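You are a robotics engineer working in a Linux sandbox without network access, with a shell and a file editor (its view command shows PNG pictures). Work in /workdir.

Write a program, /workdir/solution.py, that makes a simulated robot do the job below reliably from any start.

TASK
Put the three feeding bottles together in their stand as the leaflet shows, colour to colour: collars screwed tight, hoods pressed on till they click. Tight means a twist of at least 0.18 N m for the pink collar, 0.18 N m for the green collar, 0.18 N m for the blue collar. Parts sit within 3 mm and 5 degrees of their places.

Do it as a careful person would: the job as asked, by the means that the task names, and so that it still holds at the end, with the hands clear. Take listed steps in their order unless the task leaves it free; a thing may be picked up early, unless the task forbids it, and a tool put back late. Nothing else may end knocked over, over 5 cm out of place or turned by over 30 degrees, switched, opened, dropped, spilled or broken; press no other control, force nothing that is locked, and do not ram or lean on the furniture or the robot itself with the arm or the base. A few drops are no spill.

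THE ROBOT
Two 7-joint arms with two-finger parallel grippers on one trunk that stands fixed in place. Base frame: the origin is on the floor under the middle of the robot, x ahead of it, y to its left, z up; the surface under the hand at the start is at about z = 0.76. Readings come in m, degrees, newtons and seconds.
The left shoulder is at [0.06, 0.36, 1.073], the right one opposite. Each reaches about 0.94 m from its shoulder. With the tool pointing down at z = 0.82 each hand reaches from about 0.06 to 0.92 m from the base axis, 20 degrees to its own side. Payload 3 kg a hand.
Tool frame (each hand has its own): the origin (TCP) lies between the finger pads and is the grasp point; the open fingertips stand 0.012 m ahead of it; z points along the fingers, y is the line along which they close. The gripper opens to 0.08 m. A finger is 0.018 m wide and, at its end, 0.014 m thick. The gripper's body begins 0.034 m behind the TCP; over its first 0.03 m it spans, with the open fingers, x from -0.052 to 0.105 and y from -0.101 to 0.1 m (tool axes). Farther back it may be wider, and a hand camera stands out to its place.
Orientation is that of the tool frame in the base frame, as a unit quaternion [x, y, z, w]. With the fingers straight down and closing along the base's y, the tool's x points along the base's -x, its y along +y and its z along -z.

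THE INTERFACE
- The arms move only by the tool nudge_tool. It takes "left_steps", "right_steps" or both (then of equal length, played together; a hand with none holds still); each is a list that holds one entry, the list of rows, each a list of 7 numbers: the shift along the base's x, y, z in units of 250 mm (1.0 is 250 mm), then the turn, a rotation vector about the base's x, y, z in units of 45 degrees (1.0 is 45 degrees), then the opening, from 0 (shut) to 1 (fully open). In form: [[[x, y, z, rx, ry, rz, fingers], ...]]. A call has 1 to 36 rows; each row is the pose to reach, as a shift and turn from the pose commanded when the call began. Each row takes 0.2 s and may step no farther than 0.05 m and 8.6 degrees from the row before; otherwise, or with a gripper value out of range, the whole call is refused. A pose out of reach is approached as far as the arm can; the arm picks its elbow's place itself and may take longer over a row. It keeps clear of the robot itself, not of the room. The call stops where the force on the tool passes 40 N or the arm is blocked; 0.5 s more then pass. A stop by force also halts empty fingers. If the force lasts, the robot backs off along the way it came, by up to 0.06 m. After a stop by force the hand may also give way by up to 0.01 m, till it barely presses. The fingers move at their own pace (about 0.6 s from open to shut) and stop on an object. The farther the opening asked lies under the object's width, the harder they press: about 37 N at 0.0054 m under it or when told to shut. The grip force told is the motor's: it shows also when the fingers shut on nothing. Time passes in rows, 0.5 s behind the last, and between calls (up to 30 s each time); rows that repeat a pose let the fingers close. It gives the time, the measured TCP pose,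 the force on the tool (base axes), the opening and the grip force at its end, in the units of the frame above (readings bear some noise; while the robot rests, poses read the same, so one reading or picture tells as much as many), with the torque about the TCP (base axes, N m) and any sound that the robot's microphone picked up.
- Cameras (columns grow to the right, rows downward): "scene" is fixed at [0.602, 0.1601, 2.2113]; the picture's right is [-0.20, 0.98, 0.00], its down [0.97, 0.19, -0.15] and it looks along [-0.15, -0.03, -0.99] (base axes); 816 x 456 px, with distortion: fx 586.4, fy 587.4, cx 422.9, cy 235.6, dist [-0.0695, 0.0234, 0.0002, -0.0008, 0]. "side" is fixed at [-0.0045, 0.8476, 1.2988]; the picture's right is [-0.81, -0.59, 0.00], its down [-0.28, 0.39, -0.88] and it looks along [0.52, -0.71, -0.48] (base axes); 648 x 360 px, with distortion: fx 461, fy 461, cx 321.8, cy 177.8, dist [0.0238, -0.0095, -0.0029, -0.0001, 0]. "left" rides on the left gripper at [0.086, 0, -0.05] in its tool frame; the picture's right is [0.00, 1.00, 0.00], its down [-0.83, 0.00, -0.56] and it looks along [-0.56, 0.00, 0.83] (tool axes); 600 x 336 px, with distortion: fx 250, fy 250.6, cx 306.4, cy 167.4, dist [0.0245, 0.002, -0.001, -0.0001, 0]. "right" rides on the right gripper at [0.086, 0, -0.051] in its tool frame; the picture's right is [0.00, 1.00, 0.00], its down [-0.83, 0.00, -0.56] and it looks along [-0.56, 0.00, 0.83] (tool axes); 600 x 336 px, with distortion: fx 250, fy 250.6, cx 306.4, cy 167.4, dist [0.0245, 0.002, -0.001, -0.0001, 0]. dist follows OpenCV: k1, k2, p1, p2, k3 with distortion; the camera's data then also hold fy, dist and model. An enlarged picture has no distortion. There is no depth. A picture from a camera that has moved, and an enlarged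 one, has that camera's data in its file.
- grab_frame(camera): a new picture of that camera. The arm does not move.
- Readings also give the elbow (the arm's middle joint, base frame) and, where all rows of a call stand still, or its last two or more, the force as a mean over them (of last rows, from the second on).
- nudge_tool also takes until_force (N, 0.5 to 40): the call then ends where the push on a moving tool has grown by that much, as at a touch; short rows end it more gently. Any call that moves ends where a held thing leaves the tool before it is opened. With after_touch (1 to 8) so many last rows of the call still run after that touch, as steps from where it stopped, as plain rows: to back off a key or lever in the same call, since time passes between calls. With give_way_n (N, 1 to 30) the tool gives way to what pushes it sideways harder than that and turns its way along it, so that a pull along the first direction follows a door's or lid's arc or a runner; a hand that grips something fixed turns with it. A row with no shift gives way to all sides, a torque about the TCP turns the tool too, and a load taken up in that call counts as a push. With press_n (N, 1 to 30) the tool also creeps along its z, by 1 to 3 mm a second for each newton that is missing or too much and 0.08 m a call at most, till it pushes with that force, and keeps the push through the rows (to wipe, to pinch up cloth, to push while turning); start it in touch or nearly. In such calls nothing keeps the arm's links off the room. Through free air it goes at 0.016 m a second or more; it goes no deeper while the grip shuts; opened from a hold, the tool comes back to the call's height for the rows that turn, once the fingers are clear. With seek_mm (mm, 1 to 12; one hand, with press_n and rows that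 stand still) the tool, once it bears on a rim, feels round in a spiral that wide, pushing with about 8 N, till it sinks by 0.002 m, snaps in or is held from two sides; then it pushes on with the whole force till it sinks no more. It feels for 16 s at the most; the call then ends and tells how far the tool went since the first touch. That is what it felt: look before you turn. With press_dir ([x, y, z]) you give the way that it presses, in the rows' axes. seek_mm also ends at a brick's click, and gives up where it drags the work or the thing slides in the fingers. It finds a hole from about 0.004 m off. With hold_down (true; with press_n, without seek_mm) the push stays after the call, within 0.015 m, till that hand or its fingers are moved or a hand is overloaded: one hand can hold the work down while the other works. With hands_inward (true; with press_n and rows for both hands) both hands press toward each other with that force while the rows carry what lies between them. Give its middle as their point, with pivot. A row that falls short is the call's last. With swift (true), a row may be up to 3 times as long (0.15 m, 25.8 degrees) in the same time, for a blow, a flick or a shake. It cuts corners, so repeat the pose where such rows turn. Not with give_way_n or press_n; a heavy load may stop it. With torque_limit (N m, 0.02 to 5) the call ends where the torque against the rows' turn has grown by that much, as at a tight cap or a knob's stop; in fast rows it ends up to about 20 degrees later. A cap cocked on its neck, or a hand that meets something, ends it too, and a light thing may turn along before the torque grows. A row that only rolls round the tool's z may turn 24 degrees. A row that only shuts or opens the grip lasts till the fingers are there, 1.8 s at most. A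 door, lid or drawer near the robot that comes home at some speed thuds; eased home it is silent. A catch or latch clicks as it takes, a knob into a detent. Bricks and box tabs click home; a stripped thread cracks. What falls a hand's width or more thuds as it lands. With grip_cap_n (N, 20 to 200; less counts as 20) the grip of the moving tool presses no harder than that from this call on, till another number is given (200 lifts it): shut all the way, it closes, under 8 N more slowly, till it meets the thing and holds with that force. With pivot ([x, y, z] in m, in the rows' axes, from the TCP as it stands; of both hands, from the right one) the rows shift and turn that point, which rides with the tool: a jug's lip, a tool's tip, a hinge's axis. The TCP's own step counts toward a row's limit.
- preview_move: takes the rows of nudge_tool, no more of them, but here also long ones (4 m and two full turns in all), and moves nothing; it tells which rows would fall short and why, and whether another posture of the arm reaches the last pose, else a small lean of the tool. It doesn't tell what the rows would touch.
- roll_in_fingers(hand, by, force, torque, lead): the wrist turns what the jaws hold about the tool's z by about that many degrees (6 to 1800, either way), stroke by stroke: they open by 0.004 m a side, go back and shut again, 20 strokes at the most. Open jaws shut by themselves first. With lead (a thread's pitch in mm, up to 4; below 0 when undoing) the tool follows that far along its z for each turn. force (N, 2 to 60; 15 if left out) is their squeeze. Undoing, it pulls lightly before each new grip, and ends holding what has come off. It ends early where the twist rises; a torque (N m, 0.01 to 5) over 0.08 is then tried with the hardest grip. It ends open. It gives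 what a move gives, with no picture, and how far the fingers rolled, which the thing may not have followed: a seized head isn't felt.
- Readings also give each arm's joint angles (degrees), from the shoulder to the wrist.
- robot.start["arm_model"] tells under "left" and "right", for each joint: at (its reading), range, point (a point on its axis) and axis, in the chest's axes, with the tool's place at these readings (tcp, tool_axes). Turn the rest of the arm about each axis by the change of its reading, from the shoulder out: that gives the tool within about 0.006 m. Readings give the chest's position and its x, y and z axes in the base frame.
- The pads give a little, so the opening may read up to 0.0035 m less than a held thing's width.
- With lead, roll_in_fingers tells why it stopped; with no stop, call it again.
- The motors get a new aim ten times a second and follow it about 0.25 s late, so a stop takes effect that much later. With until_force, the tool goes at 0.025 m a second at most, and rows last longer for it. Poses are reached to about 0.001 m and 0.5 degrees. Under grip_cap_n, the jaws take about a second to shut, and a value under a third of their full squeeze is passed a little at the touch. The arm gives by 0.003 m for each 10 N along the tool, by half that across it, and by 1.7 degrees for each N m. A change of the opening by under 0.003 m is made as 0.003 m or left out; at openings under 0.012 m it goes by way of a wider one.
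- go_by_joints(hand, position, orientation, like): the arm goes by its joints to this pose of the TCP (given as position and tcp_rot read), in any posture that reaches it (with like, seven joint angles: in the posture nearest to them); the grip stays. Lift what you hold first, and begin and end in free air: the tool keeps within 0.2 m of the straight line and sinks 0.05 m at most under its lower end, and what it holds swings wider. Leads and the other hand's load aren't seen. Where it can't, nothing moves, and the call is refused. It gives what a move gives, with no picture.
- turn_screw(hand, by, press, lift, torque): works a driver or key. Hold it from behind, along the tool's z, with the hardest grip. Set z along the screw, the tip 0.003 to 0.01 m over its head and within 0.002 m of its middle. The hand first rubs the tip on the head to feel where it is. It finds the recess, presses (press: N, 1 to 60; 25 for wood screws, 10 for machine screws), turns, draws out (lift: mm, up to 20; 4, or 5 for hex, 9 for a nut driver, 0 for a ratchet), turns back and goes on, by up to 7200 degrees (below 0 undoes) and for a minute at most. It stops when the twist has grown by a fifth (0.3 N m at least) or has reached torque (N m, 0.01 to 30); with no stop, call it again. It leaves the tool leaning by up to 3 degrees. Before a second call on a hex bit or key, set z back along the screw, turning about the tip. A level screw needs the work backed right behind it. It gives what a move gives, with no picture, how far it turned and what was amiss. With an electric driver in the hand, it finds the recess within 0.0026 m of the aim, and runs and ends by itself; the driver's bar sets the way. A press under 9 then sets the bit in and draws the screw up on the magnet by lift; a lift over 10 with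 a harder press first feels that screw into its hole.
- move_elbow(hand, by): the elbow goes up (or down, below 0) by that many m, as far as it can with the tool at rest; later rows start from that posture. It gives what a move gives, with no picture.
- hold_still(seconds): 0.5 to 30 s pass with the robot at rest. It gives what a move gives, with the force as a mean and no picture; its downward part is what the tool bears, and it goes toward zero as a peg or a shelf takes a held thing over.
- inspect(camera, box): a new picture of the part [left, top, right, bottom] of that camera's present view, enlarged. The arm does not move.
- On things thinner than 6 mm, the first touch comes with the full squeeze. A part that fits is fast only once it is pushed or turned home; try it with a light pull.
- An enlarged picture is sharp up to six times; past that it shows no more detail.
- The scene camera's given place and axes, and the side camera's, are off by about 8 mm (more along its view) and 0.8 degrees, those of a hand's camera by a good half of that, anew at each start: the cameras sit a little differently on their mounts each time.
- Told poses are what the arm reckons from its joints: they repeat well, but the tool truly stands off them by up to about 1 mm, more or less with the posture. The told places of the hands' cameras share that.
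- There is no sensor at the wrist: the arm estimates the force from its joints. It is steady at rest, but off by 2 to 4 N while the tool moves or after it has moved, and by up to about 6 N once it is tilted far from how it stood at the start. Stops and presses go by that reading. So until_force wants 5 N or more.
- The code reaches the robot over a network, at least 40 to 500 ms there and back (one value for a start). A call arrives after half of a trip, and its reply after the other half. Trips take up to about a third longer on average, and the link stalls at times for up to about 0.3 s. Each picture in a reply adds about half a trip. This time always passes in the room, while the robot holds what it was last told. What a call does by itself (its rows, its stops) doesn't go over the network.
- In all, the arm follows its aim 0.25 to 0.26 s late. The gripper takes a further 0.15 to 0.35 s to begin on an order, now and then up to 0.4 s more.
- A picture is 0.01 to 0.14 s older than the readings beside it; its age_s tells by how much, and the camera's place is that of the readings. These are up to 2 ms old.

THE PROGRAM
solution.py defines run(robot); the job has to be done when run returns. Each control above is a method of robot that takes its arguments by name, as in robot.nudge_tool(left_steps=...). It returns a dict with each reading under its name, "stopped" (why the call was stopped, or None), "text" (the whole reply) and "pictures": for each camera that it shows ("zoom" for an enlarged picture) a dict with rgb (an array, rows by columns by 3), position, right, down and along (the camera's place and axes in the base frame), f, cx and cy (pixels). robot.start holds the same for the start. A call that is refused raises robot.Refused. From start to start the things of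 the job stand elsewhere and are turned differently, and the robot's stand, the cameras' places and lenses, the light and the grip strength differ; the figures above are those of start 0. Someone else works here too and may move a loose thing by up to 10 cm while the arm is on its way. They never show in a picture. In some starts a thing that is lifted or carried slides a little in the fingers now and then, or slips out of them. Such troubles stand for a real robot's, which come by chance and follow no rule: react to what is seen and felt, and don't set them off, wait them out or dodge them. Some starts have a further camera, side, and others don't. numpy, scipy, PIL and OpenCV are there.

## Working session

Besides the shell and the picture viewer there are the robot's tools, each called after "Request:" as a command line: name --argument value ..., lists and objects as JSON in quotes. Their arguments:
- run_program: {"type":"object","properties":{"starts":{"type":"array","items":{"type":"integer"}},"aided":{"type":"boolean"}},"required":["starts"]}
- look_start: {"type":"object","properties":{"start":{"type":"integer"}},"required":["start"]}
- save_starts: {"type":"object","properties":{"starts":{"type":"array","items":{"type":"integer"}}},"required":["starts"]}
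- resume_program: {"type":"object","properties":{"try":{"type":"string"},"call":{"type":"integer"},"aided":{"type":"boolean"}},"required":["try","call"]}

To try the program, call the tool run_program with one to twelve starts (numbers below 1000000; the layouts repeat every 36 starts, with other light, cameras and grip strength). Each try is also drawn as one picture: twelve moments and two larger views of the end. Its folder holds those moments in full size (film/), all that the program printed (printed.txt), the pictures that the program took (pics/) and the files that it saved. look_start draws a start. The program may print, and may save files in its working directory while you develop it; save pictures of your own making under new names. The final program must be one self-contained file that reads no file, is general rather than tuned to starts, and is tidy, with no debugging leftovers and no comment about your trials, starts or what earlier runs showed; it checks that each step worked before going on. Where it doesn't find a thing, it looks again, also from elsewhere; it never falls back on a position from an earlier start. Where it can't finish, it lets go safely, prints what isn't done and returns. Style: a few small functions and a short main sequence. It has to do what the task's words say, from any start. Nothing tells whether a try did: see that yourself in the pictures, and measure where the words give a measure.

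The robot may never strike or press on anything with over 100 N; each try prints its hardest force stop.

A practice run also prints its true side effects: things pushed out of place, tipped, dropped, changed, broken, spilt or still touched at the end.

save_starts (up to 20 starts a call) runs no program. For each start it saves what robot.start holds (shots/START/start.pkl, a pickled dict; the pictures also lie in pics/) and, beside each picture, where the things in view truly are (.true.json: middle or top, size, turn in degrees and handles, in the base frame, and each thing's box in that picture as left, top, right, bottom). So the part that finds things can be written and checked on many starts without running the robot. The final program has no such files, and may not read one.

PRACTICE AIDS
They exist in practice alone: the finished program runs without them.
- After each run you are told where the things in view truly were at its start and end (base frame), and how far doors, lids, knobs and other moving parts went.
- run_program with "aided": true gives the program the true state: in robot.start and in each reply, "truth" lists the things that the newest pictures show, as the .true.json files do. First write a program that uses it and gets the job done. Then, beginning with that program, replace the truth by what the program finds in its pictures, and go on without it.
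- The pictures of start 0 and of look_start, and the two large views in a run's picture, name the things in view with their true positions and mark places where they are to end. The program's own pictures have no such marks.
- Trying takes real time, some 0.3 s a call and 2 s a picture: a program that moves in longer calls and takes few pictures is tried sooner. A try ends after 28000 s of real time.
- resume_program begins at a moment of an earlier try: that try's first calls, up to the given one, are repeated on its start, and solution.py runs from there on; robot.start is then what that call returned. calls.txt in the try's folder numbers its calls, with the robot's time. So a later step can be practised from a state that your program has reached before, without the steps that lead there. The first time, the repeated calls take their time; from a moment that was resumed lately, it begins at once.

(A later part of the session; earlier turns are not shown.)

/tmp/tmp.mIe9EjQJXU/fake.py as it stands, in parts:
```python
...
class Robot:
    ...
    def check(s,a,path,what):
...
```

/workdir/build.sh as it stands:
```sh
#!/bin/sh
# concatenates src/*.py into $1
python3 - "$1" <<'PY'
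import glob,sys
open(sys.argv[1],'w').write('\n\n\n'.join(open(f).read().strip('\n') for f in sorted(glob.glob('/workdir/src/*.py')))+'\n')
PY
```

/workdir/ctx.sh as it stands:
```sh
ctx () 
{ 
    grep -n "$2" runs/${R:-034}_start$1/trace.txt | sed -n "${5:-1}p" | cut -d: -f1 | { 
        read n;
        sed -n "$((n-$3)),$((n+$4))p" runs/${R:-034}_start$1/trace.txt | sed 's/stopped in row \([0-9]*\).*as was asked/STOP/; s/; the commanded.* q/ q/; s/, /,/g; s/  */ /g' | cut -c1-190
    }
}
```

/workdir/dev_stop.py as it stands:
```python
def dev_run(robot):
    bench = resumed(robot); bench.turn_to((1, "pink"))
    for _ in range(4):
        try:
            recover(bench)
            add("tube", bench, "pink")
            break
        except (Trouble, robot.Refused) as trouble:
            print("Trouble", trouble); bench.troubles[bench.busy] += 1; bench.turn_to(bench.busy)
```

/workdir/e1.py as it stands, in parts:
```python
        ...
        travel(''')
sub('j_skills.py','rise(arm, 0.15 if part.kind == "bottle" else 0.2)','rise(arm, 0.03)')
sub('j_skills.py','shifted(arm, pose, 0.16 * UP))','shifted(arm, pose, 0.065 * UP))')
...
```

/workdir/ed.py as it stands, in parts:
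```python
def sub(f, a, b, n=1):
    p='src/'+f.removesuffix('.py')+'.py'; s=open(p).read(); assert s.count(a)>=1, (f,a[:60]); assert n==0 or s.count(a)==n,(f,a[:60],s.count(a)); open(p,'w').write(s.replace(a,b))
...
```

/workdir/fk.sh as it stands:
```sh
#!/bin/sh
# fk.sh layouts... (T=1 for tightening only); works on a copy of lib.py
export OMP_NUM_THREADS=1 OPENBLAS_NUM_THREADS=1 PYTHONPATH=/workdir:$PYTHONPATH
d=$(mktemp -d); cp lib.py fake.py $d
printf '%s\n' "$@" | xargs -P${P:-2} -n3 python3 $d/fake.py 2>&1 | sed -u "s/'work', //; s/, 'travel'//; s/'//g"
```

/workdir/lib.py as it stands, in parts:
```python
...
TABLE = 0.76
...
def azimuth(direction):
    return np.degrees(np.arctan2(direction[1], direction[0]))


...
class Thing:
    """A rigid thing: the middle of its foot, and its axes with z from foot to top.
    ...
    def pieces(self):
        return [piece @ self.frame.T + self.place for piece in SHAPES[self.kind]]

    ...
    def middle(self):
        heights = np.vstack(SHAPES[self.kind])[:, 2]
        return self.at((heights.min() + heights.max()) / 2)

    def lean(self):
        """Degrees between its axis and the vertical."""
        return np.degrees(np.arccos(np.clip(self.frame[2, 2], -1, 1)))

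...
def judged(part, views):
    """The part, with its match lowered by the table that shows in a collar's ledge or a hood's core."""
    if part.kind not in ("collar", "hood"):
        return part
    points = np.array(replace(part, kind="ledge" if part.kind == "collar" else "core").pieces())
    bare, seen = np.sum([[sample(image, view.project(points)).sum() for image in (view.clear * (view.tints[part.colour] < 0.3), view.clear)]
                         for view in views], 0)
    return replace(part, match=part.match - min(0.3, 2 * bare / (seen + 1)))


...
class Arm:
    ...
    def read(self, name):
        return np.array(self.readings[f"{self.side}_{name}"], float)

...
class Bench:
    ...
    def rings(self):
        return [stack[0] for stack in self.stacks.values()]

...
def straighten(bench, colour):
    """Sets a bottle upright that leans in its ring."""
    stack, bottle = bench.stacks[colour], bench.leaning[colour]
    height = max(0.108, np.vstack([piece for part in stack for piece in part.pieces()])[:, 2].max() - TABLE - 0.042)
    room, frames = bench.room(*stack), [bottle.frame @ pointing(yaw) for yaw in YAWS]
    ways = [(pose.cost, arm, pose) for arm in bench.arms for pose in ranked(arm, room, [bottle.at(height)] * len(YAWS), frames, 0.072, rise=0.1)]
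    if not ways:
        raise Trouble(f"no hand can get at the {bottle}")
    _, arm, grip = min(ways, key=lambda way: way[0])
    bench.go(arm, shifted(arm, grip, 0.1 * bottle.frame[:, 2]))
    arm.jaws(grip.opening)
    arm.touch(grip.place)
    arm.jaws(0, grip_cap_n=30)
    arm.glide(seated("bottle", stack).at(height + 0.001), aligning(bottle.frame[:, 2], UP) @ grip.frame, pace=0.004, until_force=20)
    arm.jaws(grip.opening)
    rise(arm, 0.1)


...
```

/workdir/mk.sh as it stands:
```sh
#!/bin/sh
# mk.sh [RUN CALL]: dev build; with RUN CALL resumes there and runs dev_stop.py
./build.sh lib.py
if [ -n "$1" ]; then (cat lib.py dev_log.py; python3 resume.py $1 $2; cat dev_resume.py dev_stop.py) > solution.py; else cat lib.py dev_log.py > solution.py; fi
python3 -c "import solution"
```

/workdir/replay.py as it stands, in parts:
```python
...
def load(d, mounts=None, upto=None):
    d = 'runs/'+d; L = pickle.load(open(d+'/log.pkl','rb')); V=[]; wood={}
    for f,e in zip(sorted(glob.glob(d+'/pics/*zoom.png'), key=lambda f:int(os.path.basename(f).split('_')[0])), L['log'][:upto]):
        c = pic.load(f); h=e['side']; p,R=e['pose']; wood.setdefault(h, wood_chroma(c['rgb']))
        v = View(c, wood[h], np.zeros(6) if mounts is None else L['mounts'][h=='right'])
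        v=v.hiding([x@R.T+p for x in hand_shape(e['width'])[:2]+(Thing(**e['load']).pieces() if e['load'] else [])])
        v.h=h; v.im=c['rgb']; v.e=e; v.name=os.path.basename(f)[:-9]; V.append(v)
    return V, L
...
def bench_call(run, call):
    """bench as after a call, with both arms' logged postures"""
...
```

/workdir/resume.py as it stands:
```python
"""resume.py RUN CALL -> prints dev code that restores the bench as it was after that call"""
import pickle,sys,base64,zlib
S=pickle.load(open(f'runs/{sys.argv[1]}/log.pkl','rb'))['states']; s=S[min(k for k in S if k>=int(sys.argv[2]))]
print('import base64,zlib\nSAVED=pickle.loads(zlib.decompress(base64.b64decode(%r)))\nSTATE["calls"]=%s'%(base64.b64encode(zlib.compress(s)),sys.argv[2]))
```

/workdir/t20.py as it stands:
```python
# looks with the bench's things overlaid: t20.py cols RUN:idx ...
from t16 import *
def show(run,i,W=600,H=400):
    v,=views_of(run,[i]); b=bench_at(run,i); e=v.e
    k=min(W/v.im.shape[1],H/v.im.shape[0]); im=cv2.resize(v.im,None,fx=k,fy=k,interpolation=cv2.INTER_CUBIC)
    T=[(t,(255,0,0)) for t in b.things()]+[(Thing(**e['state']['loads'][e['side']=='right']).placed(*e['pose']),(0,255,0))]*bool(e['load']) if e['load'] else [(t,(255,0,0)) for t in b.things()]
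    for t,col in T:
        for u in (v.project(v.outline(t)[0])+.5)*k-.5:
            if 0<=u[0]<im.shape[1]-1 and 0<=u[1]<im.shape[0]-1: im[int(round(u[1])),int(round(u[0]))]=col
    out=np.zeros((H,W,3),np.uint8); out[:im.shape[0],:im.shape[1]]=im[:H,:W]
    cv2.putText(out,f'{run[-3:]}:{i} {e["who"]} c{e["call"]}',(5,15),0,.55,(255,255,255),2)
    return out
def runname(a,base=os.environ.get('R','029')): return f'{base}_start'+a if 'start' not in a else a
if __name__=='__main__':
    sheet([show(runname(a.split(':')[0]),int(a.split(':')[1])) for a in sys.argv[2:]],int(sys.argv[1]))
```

```bash
cd /workdir; . ./ctx.sh; R=041 ctx 100 "!! stopped" 12 5 | grep -v "seen_top\|revised" | cut -c1-170; echo; grep " look " runs/041_start96/trace.txt | awk '$1>=285 && $1<=322' | cut -c1-60;  grep -v "seen_top\|revised" runs/041_start96/trace.txt | awk '$1>=74 && $1<=78 || $1>=193 && $1<=199' | cut -c1-150
```

```text
 474 822.0 r hold_bottle [0.5648,0.1196,0.844] F [2.3,-1.5,-1.9] Tz -0.07 w 0.0708 q [106,72,-60,112,26,2,58]
 475 824.0 r jaws [0.5649,0.1197,0.8443] F [0.9,-4.0,-0.3] Tz 0.17 w 0.0516 q [106,73,-60,112,26,3,59]
 476 827.8 l tighten [0.5768,0.1195,1.0389] F [1.0,1.4,1.3] Tz -0.14 w 0.066 q [26,6,-1,116,0,58,-142]
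 477 828.9 l jaws [0.5769,0.1194,1.0388] F [1.5,1.3,1.3] Tz -0.2 w 0.066 q [26,6,-1,116,0,58,-142]
 478 830.9 l tighten [0.5771,0.1189,0.9293] F [1.3,-0.5,0.6] Tz -0.31 w 0.066 q [25,14,0,122,0,43,-142]
 479 832.2 l take_collar [0.5769,0.1189,0.8987] F [1.2,0.2,1.0] Tz -0.08 w 0.066 q [25,18,0,123,0,39,-142]
 480 834.3 l jaws [0.5769,0.1189,0.8988] F [1.2,0.2,1.1] Tz -0.12 w 0.0469 q [25,18,0,123,0,39,-142]
 481 836.0 l press {'press_n': 25,'torque_limit': 2} [0.5778,0.1187,0.8967] F [-4.7,2.5,24.1] Tz -0.28 0.31 w 0.047 q [25,18,0,123,0,38,-141]
 482 837.2 l press {'press_n': 25,'torque_limit': 0.45} [0.5778,0.1187,0.897] F [1.3,0.4,3.5] Tz -0.35 0.43 w 0.047 stopped in row 3 (left hand): the torque grew by the a
 483 838.8 l press {'press_n': 25,'torque_limit': 2} [0.5784,0.1181,0.8965] F [-6.7,3.1,24.8] Tz -0.34 0.29 w 0.047 q [24,18,1,123,-1,39,-143]
 484 840.9 l press {'press_n': 25,'torque_limit': 2} [0.5786,0.1181,0.8964] F [-4.8,2.9,23.9] Tz 0.01 0.02 w 0.047 q [24,18,1,123,-2,39,-145]
 485 841.9 l jaws [0.5783,0.1181,0.897] F [0.1,0.5,2.3] Tz -0.18 w 0.047 stopped in row 2 (left hand): the force on the tool passed its limit at 40 N (the readings q [24,
 485 841.9 !! stopped in row 2 (left hand): the force on the tool passed its limit at 40 N (the readings are from after the stop); the commanded pose is now the measured 
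 485 841.9 == recover
 486 843.3 l jaws [0.5788,0.1177,0.8964] F [2.3,-0.1,1.9] Tz 0.02 w 0.065 q [24,18,1,123,-1,39,-145]
 487 844.6 l back_off [0.5786,0.1177,0.9362] F [1.6,0.9,0.8] Tz -0.15 w 0.065 q [23,14,2,122,-1,44,-145]
 488 846.5 l rise [0.5782,0.118,1.0364] F [1.0,0.3,0.7] Tz -0.3 w 0.065 q [23,6,3,116,-1,57,-146]
 489 850.3 l park [0.3699,0.5003,1.1703] F [1.0,-0.1,0.6] Tz -0.37 w 0.065 q [-22,-34,0,135,-4,88,-21]

 287  475.7 look 72 right verify
 290  488.5 look 73 left overview
 292  491.4 look 74 left overview
 294  493.2 look 75 right overview
 296  495.1 look 76 right overview
 298  497.9 look 77 right overview
 300  511.0 look 78 left overview
 302  513.3 look 79 left overview
 304  515.9 look 80 right overview
 306  518.4 look 81 right overview
 308  520.5 look 82 right overview
 310  526.7 look 83 left overview
 312  529.1 look 84 left overview
 315  534.2 look 85 right overview
 317  536.5 look 86 right overview
 319  544.5 look 87 right confirm
 322  547.9 look 88 right pick
  74  128.1   l jaws  [0.6808, 0.43, 0.8735] F [1.2, -1.2, 1.5] Tz -0.08  w 0.0395  q [-8, 26, 0, 118, 23, 28, -67]
  75  129.3   l rise  [0.6806, 0.4297, 0.9034] F [-0.6, -1.4, -0.6] Tz 0.01  w 0.0395  q [-7, 22, 0, 118, 22, 32, -66]
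  75  129.3 == line_up left green
  76  132.4   l carry  [0.5897, 0.4312, 0.9033] F [2.0, -1.1, -0.1] Tz -0.13  w 0.0395  q [-9, 10, 1, 136, 26, 26, -71]
  77  133.4   l carry  [0.5828, 0.4162, 0.9036] F [0.2, 0.7, 1.6] Tz -0.07  w 0.0395  q [-8, 9, 2, 138, 26, 25, -70]
  78  134.4   l rise  [0.5824, 0.4167, 0.9436] F [0.9, -1.0, 1.0] Tz -0.17  w 0.0319 stopped in row 3 (left hand): the held thing left the tool; the c
  78  134.4 !! the green bottle slipped out of the fingers
  78  134.4 == recover
 193  327.1   r pick  [0.2697, 0.2831, 0.8251] F [-0.1, -0.1, -0.6] Tz 0.06  w 0.054  q [64, 42, 8, 93, 4, 48, 71]
 194  329.6   r pick  [0.2697, 0.2833, 0.7852] F [-1.0, -1.7, -0.3] Tz -0.21  w 0.054  q [64, 47, 7, 92, 4, 45, 71]
 195  331.4   r jaws  [0.2698, 0.2832, 0.7851] F [-0.9, -1.7, -0.3] Tz -0.21  w 0.0372  q [64, 47, 7, 92, 4, 45, 71]
 196  332.6   r rise  [0.2694, 0.2828, 0.8154] F [0.1, -0.7, -0.4] Tz -0.14  w 0.0372  q [64, 43, 7, 93, 4, 47, 72]
 197  332.6 look 51 right pick
 197  332.6    fit check_load tube moved [-3.6, 1.0, 2.7] turned 0.0 match 0.75 [-0.0499, 0.001, 0.0071]
 197  332.6    fit check_load tube moved [21.6, 1.3, -3.7] turned 3.6 match 0.45 [-0.0053, 0.0013, -0.0417]
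 197  332.6    fit check_load tube moved [3.3, 1.6, 11.9] turned 21.9 match 0.33 [-0.0325, 0.0016, -0.0178]
 197  332.6    fit check_load tube moved [-4.0, 1.3, 19.5] turned 24.0 match 0.69 [-0.0463, 0.0013, 0.0001]
 197  332.6    fit check_load tube moved [-1.4, 1.3, 9.6] turned 10.4 match 0.69 [-0.0472, 0.0013, 0.0018]
 197  332.6    fit check_load tube moved [-0.9, 1.3, -2.3] turned 4.2 match 0.70 [-0.0472, 0.0013, 0.002]
 197  332.6    fit check_load tube moved [-7.6, 0.9, -4.7] turned 10.3 match 0.76 [-0.0512, 0.0009, 0.0115]
 197  332.6    fit check_load tube moved [-13.7, 0.9, -0.5] turned 8.7 match 0.61 [-0.0517, 0.0009, 0.0264]
 197  332.6    fit check_load tube moved [-5.4, 0.7, 9.2] turned 6.7 match 0.65 [-0.0351, 0.0007, 0.045]
 197  332.6    fit check_load tube moved [-5.0, 1.0, 7.6] turned 4.2 match 0.61 [-0.0244, 0.001, 0.0499]
 197  332.6    fit check_load tube moved [28.7, 1.0, -9.3] turned 37.1 match 0.61 [0.0008, 0.001, -0.0404]
 197  332.6    fit check_load tube moved [-8.6, 1.5, 20.3] turned 36.2 match 0.62 [-0.0455, 0.0015, -0.0024]
 197  332.6    fit check_load tube moved [-3.3, 1.3, 13.1] turned 24.4 match 0.70 [-0.0466, 0.0013, 0.0006]
 197  332.6    fit check_load tube moved [-0.5, 1.3, 3.0] turned 10.6 match 0.70 [-0.0474, 0.0013, 0.0021]
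 197  332.6    fit check_load tube moved [-0.1, 1.3, -8.8] turned 3.8 match 0.71 [-0.0475, 0.0013, 0.0025]
 197  332.6    fit check_load tube moved [-6.2, 0.8, -10.6] turned 8.6 match 0.73 [-0.0509, 0.0008, 0.0124]
 197  332.6    fit check_load tube moved [-10.5, 1.0, -0.2] turned 0.2 match 0.49 [-0.0495, 0.001, 0.0337]
 197  332.6    fit check_load tube moved [-1.3, 0.7, 3.3] turned 10.1 match 0.64 [-0.0321, 0.0007, 0.046]
 197  332.6    fit check_load tube moved [-3.9, 1.0, 0.7] turned 4.3 match 0.60 [-0.0243, 0.001, 0.0499]
 197  332.6 == lay_down right
 198  340.3   r carry  [0.2805, 0.2676, 0.8151] F [-0.1, -1.3, -0.8] Tz -0.04  w 0.0372  q [63, 42, 7, 96, 4, 46, 70]
 199  341.5   r rise  [0.2807, 0.267, 0.8569] F [-0.7, -0.2, -0.1] Tz -0.23  w 0.0236 stopped in row 3 (right hand): the held thing left the tool; the
 199  341.5 !! the tube slipped out of the fingers
 199  341.5 == recover
```

```bash
cd /workdir; cat > t50.py <<'E'
from replay import *
for c in (287,298,317):
    b=bench_call('041_start96',c+ (c>287))
    print(c,[(str(p),p.middle().round(3).tolist(),round(p.lean()),round(p.match,2)) for p in b.loose if p.kind=='teat'], [(str(t),t.place.round(3).tolist(),round(azimuth(t.frame[:,0]))) for t in b.fixtures+b.rings()[1:2]])
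E
python3 t50.py; R=041 python3 t20.py 3 96:73 96:76 96:87
```

```text
287 [('teat', [0.276, -0.007, 0.76], 123, np.float64(0.63))] [('leaflet', [0.659, 0.151, 0.76], 0), ('rack', [0.4, 0.491, 0.76], -2), ('green ring', [0.434, 0.137, 0.76], 90)]
298 [('teat', [0.275, -0.007, 0.761], 119, np.float64(0.63))] [('leaflet', [0.659, 0.151, 0.76], 0), ('rack', [0.399, 0.491, 0.76], -2), ('green ring', [0.433, 0.137, 0.76], 90)]
317 [('teat', [0.274, -0.016, 0.782], 0, np.float64(0.73))] [('leaflet', [0.659, 0.151, 0.76], 0), ('rack', [0.4, 0.491, 0.76], -2), ('green ring', [0.433, 0.137, 0.76], 90)]
```

View /workdir/v/a.png

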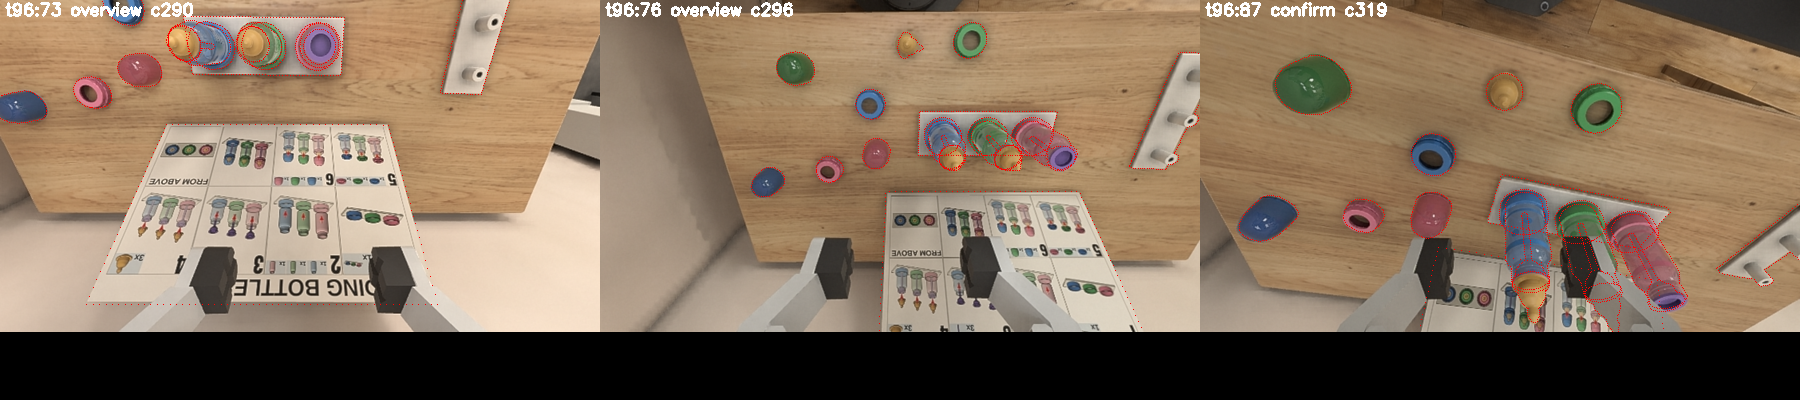

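```bash
cd /workdir; cat src/c_view.py | sed -n 88,146p; cat > t51.py <<'E'
from replay import *
import collections
out=[];seen=set()
for run in sorted(glob.glob('runs/03[489]_*')+glob.glob('runs/041_*')+glob.glob('runs/036_*')):
    try: L=pickle.load(open(run+'/log.pkl','rb'))['log']
    except Exception: continue
    for i,e in enumerate(L):
        if i and L[i-1]['who'] in('overview','calibrate') and e['who'] not in ('overview','calibrate'):
            for d in e['state']['loose']:
                t=Thing(**d); low=np.vstack(t.pieces())[:,2].min()-TABLE
                out.append((low,run[5:],i,str(t),round(t.lean()),round(t.match,2),t.middle().round(2).tolist()))
out.sort()
print(len(out)); [print(round(o[0]*1000,1),*o[1:]) for o in out[:22]]
E
python3 t51.py
```

```text
            normals.append(outward[side])
            hulls.append((outward, (outward * self.project(corners[1:])).sum(1)))
        points, normals = np.vstack(points), np.vstack(normals)
        beside = self.project(points) + 0.2 * normals
        free = np.all([(beside @ outward.T > bounds).any(1) for outward, bounds in hulls], 0)
        return points[free], normals[free]

    def edges(self, thing, reach):
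        """For the outline's points in view: the pixels to the edge that shows (nan if none), and how a shift changes that."""
        points, normals = self.outline(thing)
        pixels, normals = self.project(points)[:, None], normals[:, None]
        steps = np.arange(-reach - 3, reach + 2.1, 0.5)[:, None]
        tint = sample(self.tints[thing.colour], pixels + steps * normals, np.nan)
        drop = np.nan_to_num(tint[:, :-6] - tint[:, 6:])
        best = np.nan_to_num(np.minimum(drop, 1.5) - tint[:, 6:] - 0.4 * (steps[3:-3, 0] / reach) ** 2, nan=-9).argmax(1)
        across = steps[3 + best, None] + np.arange(-2.5, 4.1, 0.5)[:, None]
        colours = sample(self.hues, pixels + across * normals)
        colours = colours - colours[:, -2:].mean(1, keepdims=True)
        inner = colours[:, :2].mean(1, keepdims=True)
        cover = np.clip((colours * inner).sum(2) / ((inner ** 2).sum(2) + 1), 0, 1)
        gaps = np.where(drop[np.arange(len(best)), best] > 0.25, across[:, 0, 0] - 0.25 + 0.5 * cover.sum(1), np.nan)
        local = (points - self.eye) @ self.axes
        pulls = np.c_[normals[:, 0], -(normals[:, 0] * local[:, :2]).sum(1) / local[:, 2]] * self.f / local[:, 2:] @ self.axes.T
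        seen = sample(self.clear, pixels + [[-3], [3]] * normals).min(1) > 0.99
        return points[seen], gaps[seen], pulls[seen]


SLIDES = (0.01, 0.01, 0, 0, 0, 0.1)
FLOATS = (0.01, 0.01, 0.005, 0.1, 0.1, 0.1)
SWINGS = (0.005, 0.001, 0.005, 0, 0.1, 0)
SHIFTS = (0.005, 0.001, 0.005, 0, 0, 0)
SINKS = (0, 0.001, 0.005, 0, 0, 0)
MOUNT = (0.004, 0.004, 0.008, 0.008, 0.008, 0.008)


def fit(things, views, freedom=SLIDES, reach=0.008, mount=None):
    """Moves things as one body till their outlines lie on the edges seen; given a camera's mount, refines that as well."""
    spread = np.append(freedom, np.zeros(6) if mount is None else MOUNT)
    for span in np.geomspace(reach, 0.0015, 5):
        pivot, rows, misses, scales = things[0].middle(), [], [], []
        for view, thing in itertools.product(views, things):
            detail = view.f / np.linalg.norm(thing.middle() - view.eye)
            points, gaps, pulls = view.edges(thing, max(2, round(span * detail)))
            rows.append(np.c_[pulls, np.cross(points - pivot, pulls), -pulls @ view.axes, -np.cross(points - view.eye, pulls) @ view.axes])
            misses.append(gaps)
            scales.append(np.full(len(gaps), max(0.7, span * detail / 4)))
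        rows, misses, scales = np.vstack(rows) * spread, np.nan_to_num(np.concatenate(misses), nan=1e3), np.concatenate(scales)
        step, known = np.zeros(12), np.append(np.zeros(6), np.zeros(6) if mount is None else mount / MOUNT)
        for width in (8, 6, 4, 3, 3):
            weights = np.maximum(0, 1 - ((misses - rows @ step) / (width * scales)) ** 2) ** 2 / (3 * scales) ** 2
            step = np.linalg.solve(rows.T * weights @ rows + np.eye(12), rows.T @ (weights * misses) - known)
        left, step = misses - rows @ step, step * spread
        things = [thing.moved(step[:3], turn(step[3:6]), pivot) for thing in things]
        if mount is not None:
            mount += step[6:]
            for view in views:
                view.remount(mount)
    match = (np.abs(left) < 2 * scales).sum() / max(len(left), 30)
    return [replace(thing, match=match) for thing in things]
2091
-18.9 041_start103 15 teat 133 0.86 [0.56, -0.28, 0.76]
-13.9 041_start96 57 teat 123 0.63 [0.28, -0.01, 0.76]
-13.6 036_start1013 183 blue hood 106 0.91 [0.49, 0.01, 0.77]
-12.8 034_start60 11 teat 122 0.65 [0.27, -0.01, 0.76]
-11.0 039_start85 23 pink collar 134 0.48 [0.63, -0.18, 0.77]
-10.9 036_start1013 201 blue hood 100 0.76 [0.49, 0.0, 0.77]
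-10.6 039_start85 11 pink collar 133 0.48 [0.63, -0.18, 0.77]
-9.5 039_start89 36 tube 74 0.93 [0.38, 0.42, 0.77]
-9.5 039_start89 24 tube 74 0.93 [0.38, 0.42, 0.77]
-9.0 039_start89 11 tube 74 0.93 [0.38, 0.42, 0.77]
-6.0 034_start64 23 tube 85 0.87 [0.65, 0.42, 0.77]
-5.7 038_start72 11 tube 78 0.97 [0.34, 0.37, 0.77]
-5.4 036_start1013 80 tube 86 0.9 [0.65, 0.42, 0.77]
-5.3 034_start64 23 tube 78 0.92 [0.65, 0.6, 0.77]
-5.0 036_start1008 43 tube 78 0.98 [0.34, 0.37, 0.77]
-4.8 036_start1008 11 tube 78 0.99 [0.34, 0.37, 0.77]
-4.7 036_start1008 28 tube 78 0.99 [0.34, 0.37, 0.77]
-4.6 041_start103 47 tube 83 0.97 [0.73, 0.36, 0.77]
-4.4 036_start1013 27 tube 82 0.99 [0.33, 0.47, 0.77]
-4.0 036_start1013 11 tube 82 0.98 [0.33, 0.47, 0.77]
-3.8 036_start1014 136 green hood 84 0.76 [0.45, -0.33, 0.79]
-3.8 041_start100 11 tube 79 0.93 [0.64, 0.59, 0.77]
```

```bash
cd /workdir; grep -n "pieces())\[:, 2\]" src/*.py | cut -c1-220; python3 - <<'E'
import re,glob
for f in glob.glob('src/*.py'):
    s=open(f).read()
    t=re.sub(r'np\.vstack\(([\w\.]+(?:\(\))?)\.pieces\(\)\)\[:, 2\]\.min\(\)',r'\1.bottom()',s)
    t=re.sub(r'np\.vstack\(([\w\.]+(?:\(\))?)\.pieces\(\)\)\[:, 2\]\.max\(\)',r'\1.top()',t)
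    if t!=s: open(f,'w').write(t)
from ed import sub
sub('b_shapes','''    def lean(self):''','''    def bottom(self):
        return np.vstack(self.pieces())[:, 2].min()

    def top(self):
        return np.vstack(self.pieces())[:, 2].max()

    def lean(self):''')
sub('j_skills','np.vstack([piece for part in stack for piece in part.pieces()])[:, 2].max()','max(part.top() for part in stack)')
sub('d_find','''    """The part, with its match lowered by the table that shows in a collar's ledge or a hood's core."""
''','''    """The part, with its match lowered if it sinks into the table, or if the table shows in a collar's ledge or a hood's core."""
    part = replace(part, match=part.match - 20 * max(0, TABLE - 0.005 - part.bottom()))
''')
E
./build.sh lib.py; grep -n "\.bottom()\|\.top()" src/*.py | cut -c1-170; grep -n "pieces())\[:, 2\]" src/*.py | cut -c1-120; (R=041 python3 t26.py 96:1,2,3 103:0,1 97:0 > /tmp/o1.txt &  R=039 python3 t26.py 85:0,1 89:0; R=034 python3 t26.py 60:0; wait); cat /tmp/o1.txt
```

```text
src/d_find.py:63:    return [replace(t, place=np.append(-t.middle()[:2], floor - np.vstack(t.pieces())[:, 2].min())) for t in things]
src/d_find.py:97:        if tipped and propped.match > max(0.8, part.match + 0.12) and np.vstack(propped.pieces())[:, 2].min() > TABLE - 0.003:
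src/g_room.py:139:        climb = TABLE + height - np.vstack(arm.held().pieces())[:, 2].min()
src/i_plan.py:149:        low = np.vstack(part.pieces())[:, 2].min() - 0.001
src/j_skills.py:23:    close, lies = arm.look(part), abs(part.frame[2, 2]) < 0.9999 or np.vstack(part.pieces())[:, 2].min() > TABLE + 0.004
src/j_skills.py:217:    top = np.append(landmark.place[:2], np.vstack(landmark.pieces())[:, 2].max())
src/m_main.py:37:            arm.touch(shifted(arm, arm.stance(), (TABLE - np.vstack(arm.held().pieces())[:, 2].min()) * UP).place)
src/d_find.py:63:    return [replace(t, place=np.append(-t.middle()[:2], floor - t.bottom())) for t in things]
src/d_find.py:83:    part = replace(part, match=part.match - 20 * max(0, TABLE - 0.005 - part.bottom()))
src/d_find.py:98:        if tipped and propped.match > max(0.8, part.match + 0.12) and propped.bottom() > TABLE - 0.003:
src/g_room.py:139:        climb = TABLE + height - arm.held().bottom()
src/i_plan.py:149:        low = part.bottom() - 0.001
src/j_skills.py:23:    close, lies = arm.look(part), abs(part.frame[2, 2]) < 0.9999 or part.bottom() > TABLE + 0.004
src/j_skills.py:217:    top = np.append(landmark.place[:2], landmark.top())
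src/j_skills.py:251:    height = max(0.108, max(part.top() for part in stack) - TABLE - 0.042)
src/m_main.py:37:            arm.touch(shifted(arm, arm.stance(), (TABLE - arm.held().bottom()) * UP).place)
src/b_shapes.py:67:        return np.vstack(self.pieces())[:, 2].min()
src/b_shapes.py:70:        return np.vstack(self.pieces())[:, 2].max()
85 0 5 [0, 0, 0] [0, 0, 0] abs0.00 abs0.00 abs0.00    7s
85 18 5 [0, 0, 0] [0, 0, 0] abs0.00 abs0.00 abs0.00    7s
89 0 5 [0, 0, 0] [0, 0, 0] abs0.05 abs0.00 abs0.12    7s
60 0 5 [0, 0, 0] [0, 0, 0] abs0.00 abs0.00 abs0.00    7s
96 22 5 [1, 0, 0] [1, 0, 0] 0.96/2 abs0.00 abs0.00    5s
96 52 5 [2, 2, 1] [2, 2, 1] 0.98/1 0.99/1 0.98/0    3s
96 73 5 [3, 3, 2] [3, 3, 2] 0.92/2 0.94/2 1.00/1    3s
03 0 9 [0, 0, 0] [0, 0, 0] abs0.00 abs0.00 abs0.02    12s
03 42 5 [2, 1, 1] [2, 1, 1] 1.00/2 1.00/1 0.98/1    3s
97 0 5 [0, 0, 0] [0, 0, 0] abs0.00 abs0.00 abs0.12   tu(369,449,19)81°0.86  7s
```

```bash
cd /workdir; for s in 98 104 101; do grep -B3 "!! the .* not seen where" runs/041_start$s/trace.txt | cut -c1-130; grep -A60 "!! the .* not seen where" runs/041_start$s/trace.txt | grep "fit pick" | head -1 | cut -c1-130; done;  grep -B40 -A12 "!! the tube does not stay" runs/041_start98/trace.txt | grep -v "check_load" | cut -c1-140; grep -B40 "!! the tube does not stay" runs/041_start98/trace.txt | grep "check_load" | sort -k14 | awk '{print $13,$14}' | sort | tail -3
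```

```text
 240  421.6 look 62 left pick
 240  421.6    fit pick teat moved [3.2, 0.1, 0.0] turned 0.0 match 0.19 [0.4862, 0.0291, 0.7821]
 240  421.6    fit pick teat moved [0.0, 0.0, 0.0] turned 0.0 match 0.00 [0.4862, 0.0291, 0.7821]
 240  421.6 !! the teat is not seen where it was
 258  451.9    fit pick teat moved [-0.2, 1.9, 0.0] turned 0.0 match 0.83 [0.4093, 0.1534, 0.7821]
 264  518.7 look 67 right pick
 264  518.7    fit pick teat moved [1.3, 0.6, 0.0] turned 0.0 match 0.15 [0.3678, 0.0281, 0.7821]
 264  518.7    fit pick teat moved [0.0, 0.0, 0.0] turned 0.0 match 0.00 [0.3678, 0.0281, 0.7821]
 264  518.7 !! the teat is not seen where it was
 282  554.9    fit pick teat moved [-1.2, 2.6, 0.0] turned 0.0 match 0.92 [0.5586, -0.2973, 0.7821]
 294  640.5 look 70 right pick
 294  640.5    fit pick blue collar moved [0.1, -0.4, 0.0] turned 0.0 match 0.38 [0.4044, 0.0485, 0.7697]
 294  640.5    fit pick blue collar moved [1.6, -0.2, 0.0] turned 0.0 match 0.05 [0.406, 0.0483, 0.7697]
 294  640.5 !! the blue collar is not seen where it was
 312  675.6    fit pick blue collar moved [-0.0, 0.2, 0.0] turned 0.0 match 1.00 [0.4437, 0.0119, 0.7697]
  98  163.1   l jaws  [0.4904, 0.2669, 0.9834] F [1.5, -1.1, -0.4] Tz -0.47  w 0.0539  q [2, 5, 5, 124, 11, 81, 18]
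  99  165.5   l pick  [0.4905, 0.2669, 0.8382] F [2.3, -1.8, 1.4] Tz -0.18  w 0.0539  q [8, 20, 0, 127, 14, 62, 14]
 100  165.5 look 27 left pick
 100  165.5    fit pick tube moved [0.7, -0.2, 0.3] turned 0.1 match 0.97 [0.4421, 0.2531, 0.7727]
 100  165.5    fit pick tube moved [-0.0, 0.0, 0.0] turned 0.0 match 0.98 [0.4421, 0.2531, 0.7727]
 101  166.6   l pick  [0.4908, 0.2671, 0.8232] F [1.6, -2.1, 0.4] Tz -0.24  w 0.0539  q [8, 22, 0, 127, 14, 60, 14]
 102  168.9   l pick  [0.4915, 0.267, 0.7837] F [2.0, -0.2, -0.2] Tz -0.13  w 0.0539  q [8, 28, 1, 126, 14, 56, 13]
 103  170.7   l jaws  [0.4914, 0.267, 0.7838] F [1.9, -0.2, -0.1] Tz -0.11  w 0.0374  q [8, 28, 1, 126, 14, 56, 13]
 104  171.8   l rise  [0.4918, 0.2668, 0.8135] F [0.5, -0.9, -1.1] Tz -0.41  w 0.0374  q [8, 24, 0, 127, 14, 59, 14]
 105  171.8 look 28 left pick
 105  171.8 == line_up left blue
 106  174.4   l carry  [0.4965, 0.212, 0.8135] F [1.7, -0.3, 0.8] Tz -0.33  w 0.0374  q [11, 26, 3, 124, 16, 59, 18]
 107  175.5   l rise  [0.4963, 0.2119, 0.8546] F [2.2, -1.3, -0.6] Tz -0.56  w 0.0374  q [10, 20, 3, 124, 15, 64, 20]
 108  178.4   l carry  [0.5111, 0.1188, 0.8538] F [2.0, -1.9, -0.5] Tz -0.29  w 0.0372  q [16, 26, 7, 116, 17, 65, 28]
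 109  180.0   l rise  [0.5098, 0.1188, 0.9285] F [1.2, -2.0, -1.6] Tz -0.42  w 0.0372  q [15, 18, 7, 115, 17, 73, 30]
 110  182.0   l carry  [0.6279, 0.0859, 0.9286] F [0.6, -1.6, 0.8] Tz -0.4  w 0.0372  q [15, 39, 6, 82, 14, 85, 33]
 111  183.8   l rise  [0.6274, 0.0859, 1.0367] F [2.3, -0.8, -0.2] Tz -0.29  w 0.0372  q [15, 34, 7, 74, 14, 97, 36]
 112  189.1   l go  [0.6273, 0.0863, 1.0369] F [1.8, -2.0, -0.1] Tz -0.58  w 0.0372  q [12, 41, 3, 68, 33, 108, -135]
 113  189.1 look 29 left confirm
 114  189.1 look 30 left line_up
 114  189.1 !! the tube does not stay put in the fingers
 114  189.1 == recover
 114  189.1 == lay_down left
 115  194.9   l go  [0.5976, 0.1743, 1.0973] F [1.3, -2.1, -0.9] Tz -0.45  w 0.0362  q [2, 19, 0, 99, 53, 100, -45]
 116  197.4   l go  [0.49, 0.2786, 0.8608] F [1.0, -1.7, -1.1] Tz -0.22  w 0.0362  q [-9, 19, -1, 139, 71, 71, 23]
 117  197.4 look 31 left confirm
 118  198.7   l lay_down  [0.4899, 0.2762, 0.8308] F [0.9, -1.6, -1.8] Tz -0.1  w 0.0362  q [-9, 24, 0, 137, 73, 70, 20]
 119  201.1   l touch  [0.4898, 0.2772, 0.7954] F [0.9, -0.6, -0.2] Tz -0.11  w 0.0362  q [-10, 30, 0, 135, 74, 69, 17]
 120  202.4   l jaws  [0.4899, 0.2772, 0.7953] F [0.9, -0.5, -0.2] Tz -0.11  w 0.055  q [-10, 30, 0, 135, 74, 69, 17]
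 121  203.8   l rise  [0.4898, 0.2777, 0.8556] F [1.0, -1.6, -2.9] Tz -0.23  w 0.055  q [-10, 20, -1, 139, 71, 71, 23]
 122  203.8 look 32 left lay_down
 122  203.8    fit lay_down tube moved [5.3, -11.7, 0.0] turned 2.2 match 0.98 [0.4952, 0.2096, 0.7722]
0.80 [0.0067,
0.80 [0.0067,
0.94 [0.0386,
```

```bash
cd /workdir; (P=1 timeout 500 ./fk.sh 25 18 13 > /tmp/o1.txt 2>&1 &  L=teat,hood P=1 timeout 500 ./fk.sh 3 7 2>&1 | cut -c1-200; wait); cut -c1-200 /tmp/o1.txt
```

```text
3 sim 1166 real 191 [tube, tube, teat, teat, teat, pink hood] bo0.9/0.5/0.3 tu0.7/1.6/1.7 te0.7/0.6/1.2 co0.9/0.1/1.0 ho1.0/0.3/1.3 
    l nudge [add, fetch, take_anyhow, pick, glide] room 4 other 388 x1 
    l nudge [add, fetch, take_anyhow, pick, glide] room 4 other 466 x1 
    l nudge [add, fetch, take_anyhow, pick, rise, slide] room 4 other 466 x1
7 sim 1099 real 131 [teat, teat, teat, pink hood] bo0.5/0.7/0.2 tu0.3/0.4/1.7 te1.1/0.8/1.0 co0.7/0.2/1.1 ho1.4/0.5/1.2 
    l nudge [add, fetch, pick, glide] room 4 other 475 x1 
    l nudge [run_down, press] room 4 other 390 x1
25 sim 1009 real 125 [tube, tube] bo0.6/0.5/0.0 tu0.8/1.0/1.5 te0.3/0.3/0.7 co0.3/0.5/1.3 ho0.8/0.3/1.0 
    l nudge [add, fetch, pick, glide] room 4 other 467 x1 
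    l nudge [add, fetch, take_anyhow, pick, glide] room 4 other 464 x1 
    l nudge [add, fetch, take_anyhow, pick, rise, slide] room 4 other 464 x1 
    r nudge [run_down, press] room 4 other 226 x1
18 sim 976 real 136 [tube] bo0.6/0.3/0.5 tu0.4/0.6/2.1 te0.4/0.3/0.7 co0.4/0.3/1.1 ho0.7/0.2/1.1 
    l nudge [add, fetch, pick, glide] room 4 other 449 x1 
    l swing [add, fetch, take_anyhow, pick, go] room 4 other 453 x1 
    l nudge [add, fetch, take_anyhow, pick, glide] room 4 other 453 x1 
    l nudge [add, fetch, take_anyhow, pick, glide] room 4 other 461 x1 
    l nudge [add, fetch, take_anyhow, pick, glide] room 4 other 459 x1 
    l nudge [add, fetch, take_anyhow, pick, rise, slide] room 4 other 459 x1 
    l swing [add, fetch, lay_down, lay_down, go, carry, rise, slide] room 4 other 460 x1 
    l nudge [add, fetch, lay_down, lay_down, go, carry, rise, slide] room 4 other 460 x1 
    l nudge [add, fetch, lay_down, lay_down, go, carry, rise, slide] room 4 other 455 x1 
    l swing [add, fetch, lay_down, lay_down, go] room 4 other 455 x1 
    r nudge [run_down, press] room 4 other 141 x1 
    r nudge [run_down, release_collar] room 4 other 141 x1 
    l nudge [run_down, press] room 4 other 277 x1
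13 sim 974 real 101 [tube] bo0.4/0.6/0.0 tu0.5/1.0/1.7 te0.5/0.4/0.9 co0.3/0.1/1.6 ho0.9/0.4/1.1 
    l nudge [add, fetch, pick, glide] room 4 other 174 x1 
    l nudge [run_down, press] room 4 other 309 x1
```

```bash
cd /workdir; ./mk.sh; cp -r src src_bak_042
```

```text
(no output)
```

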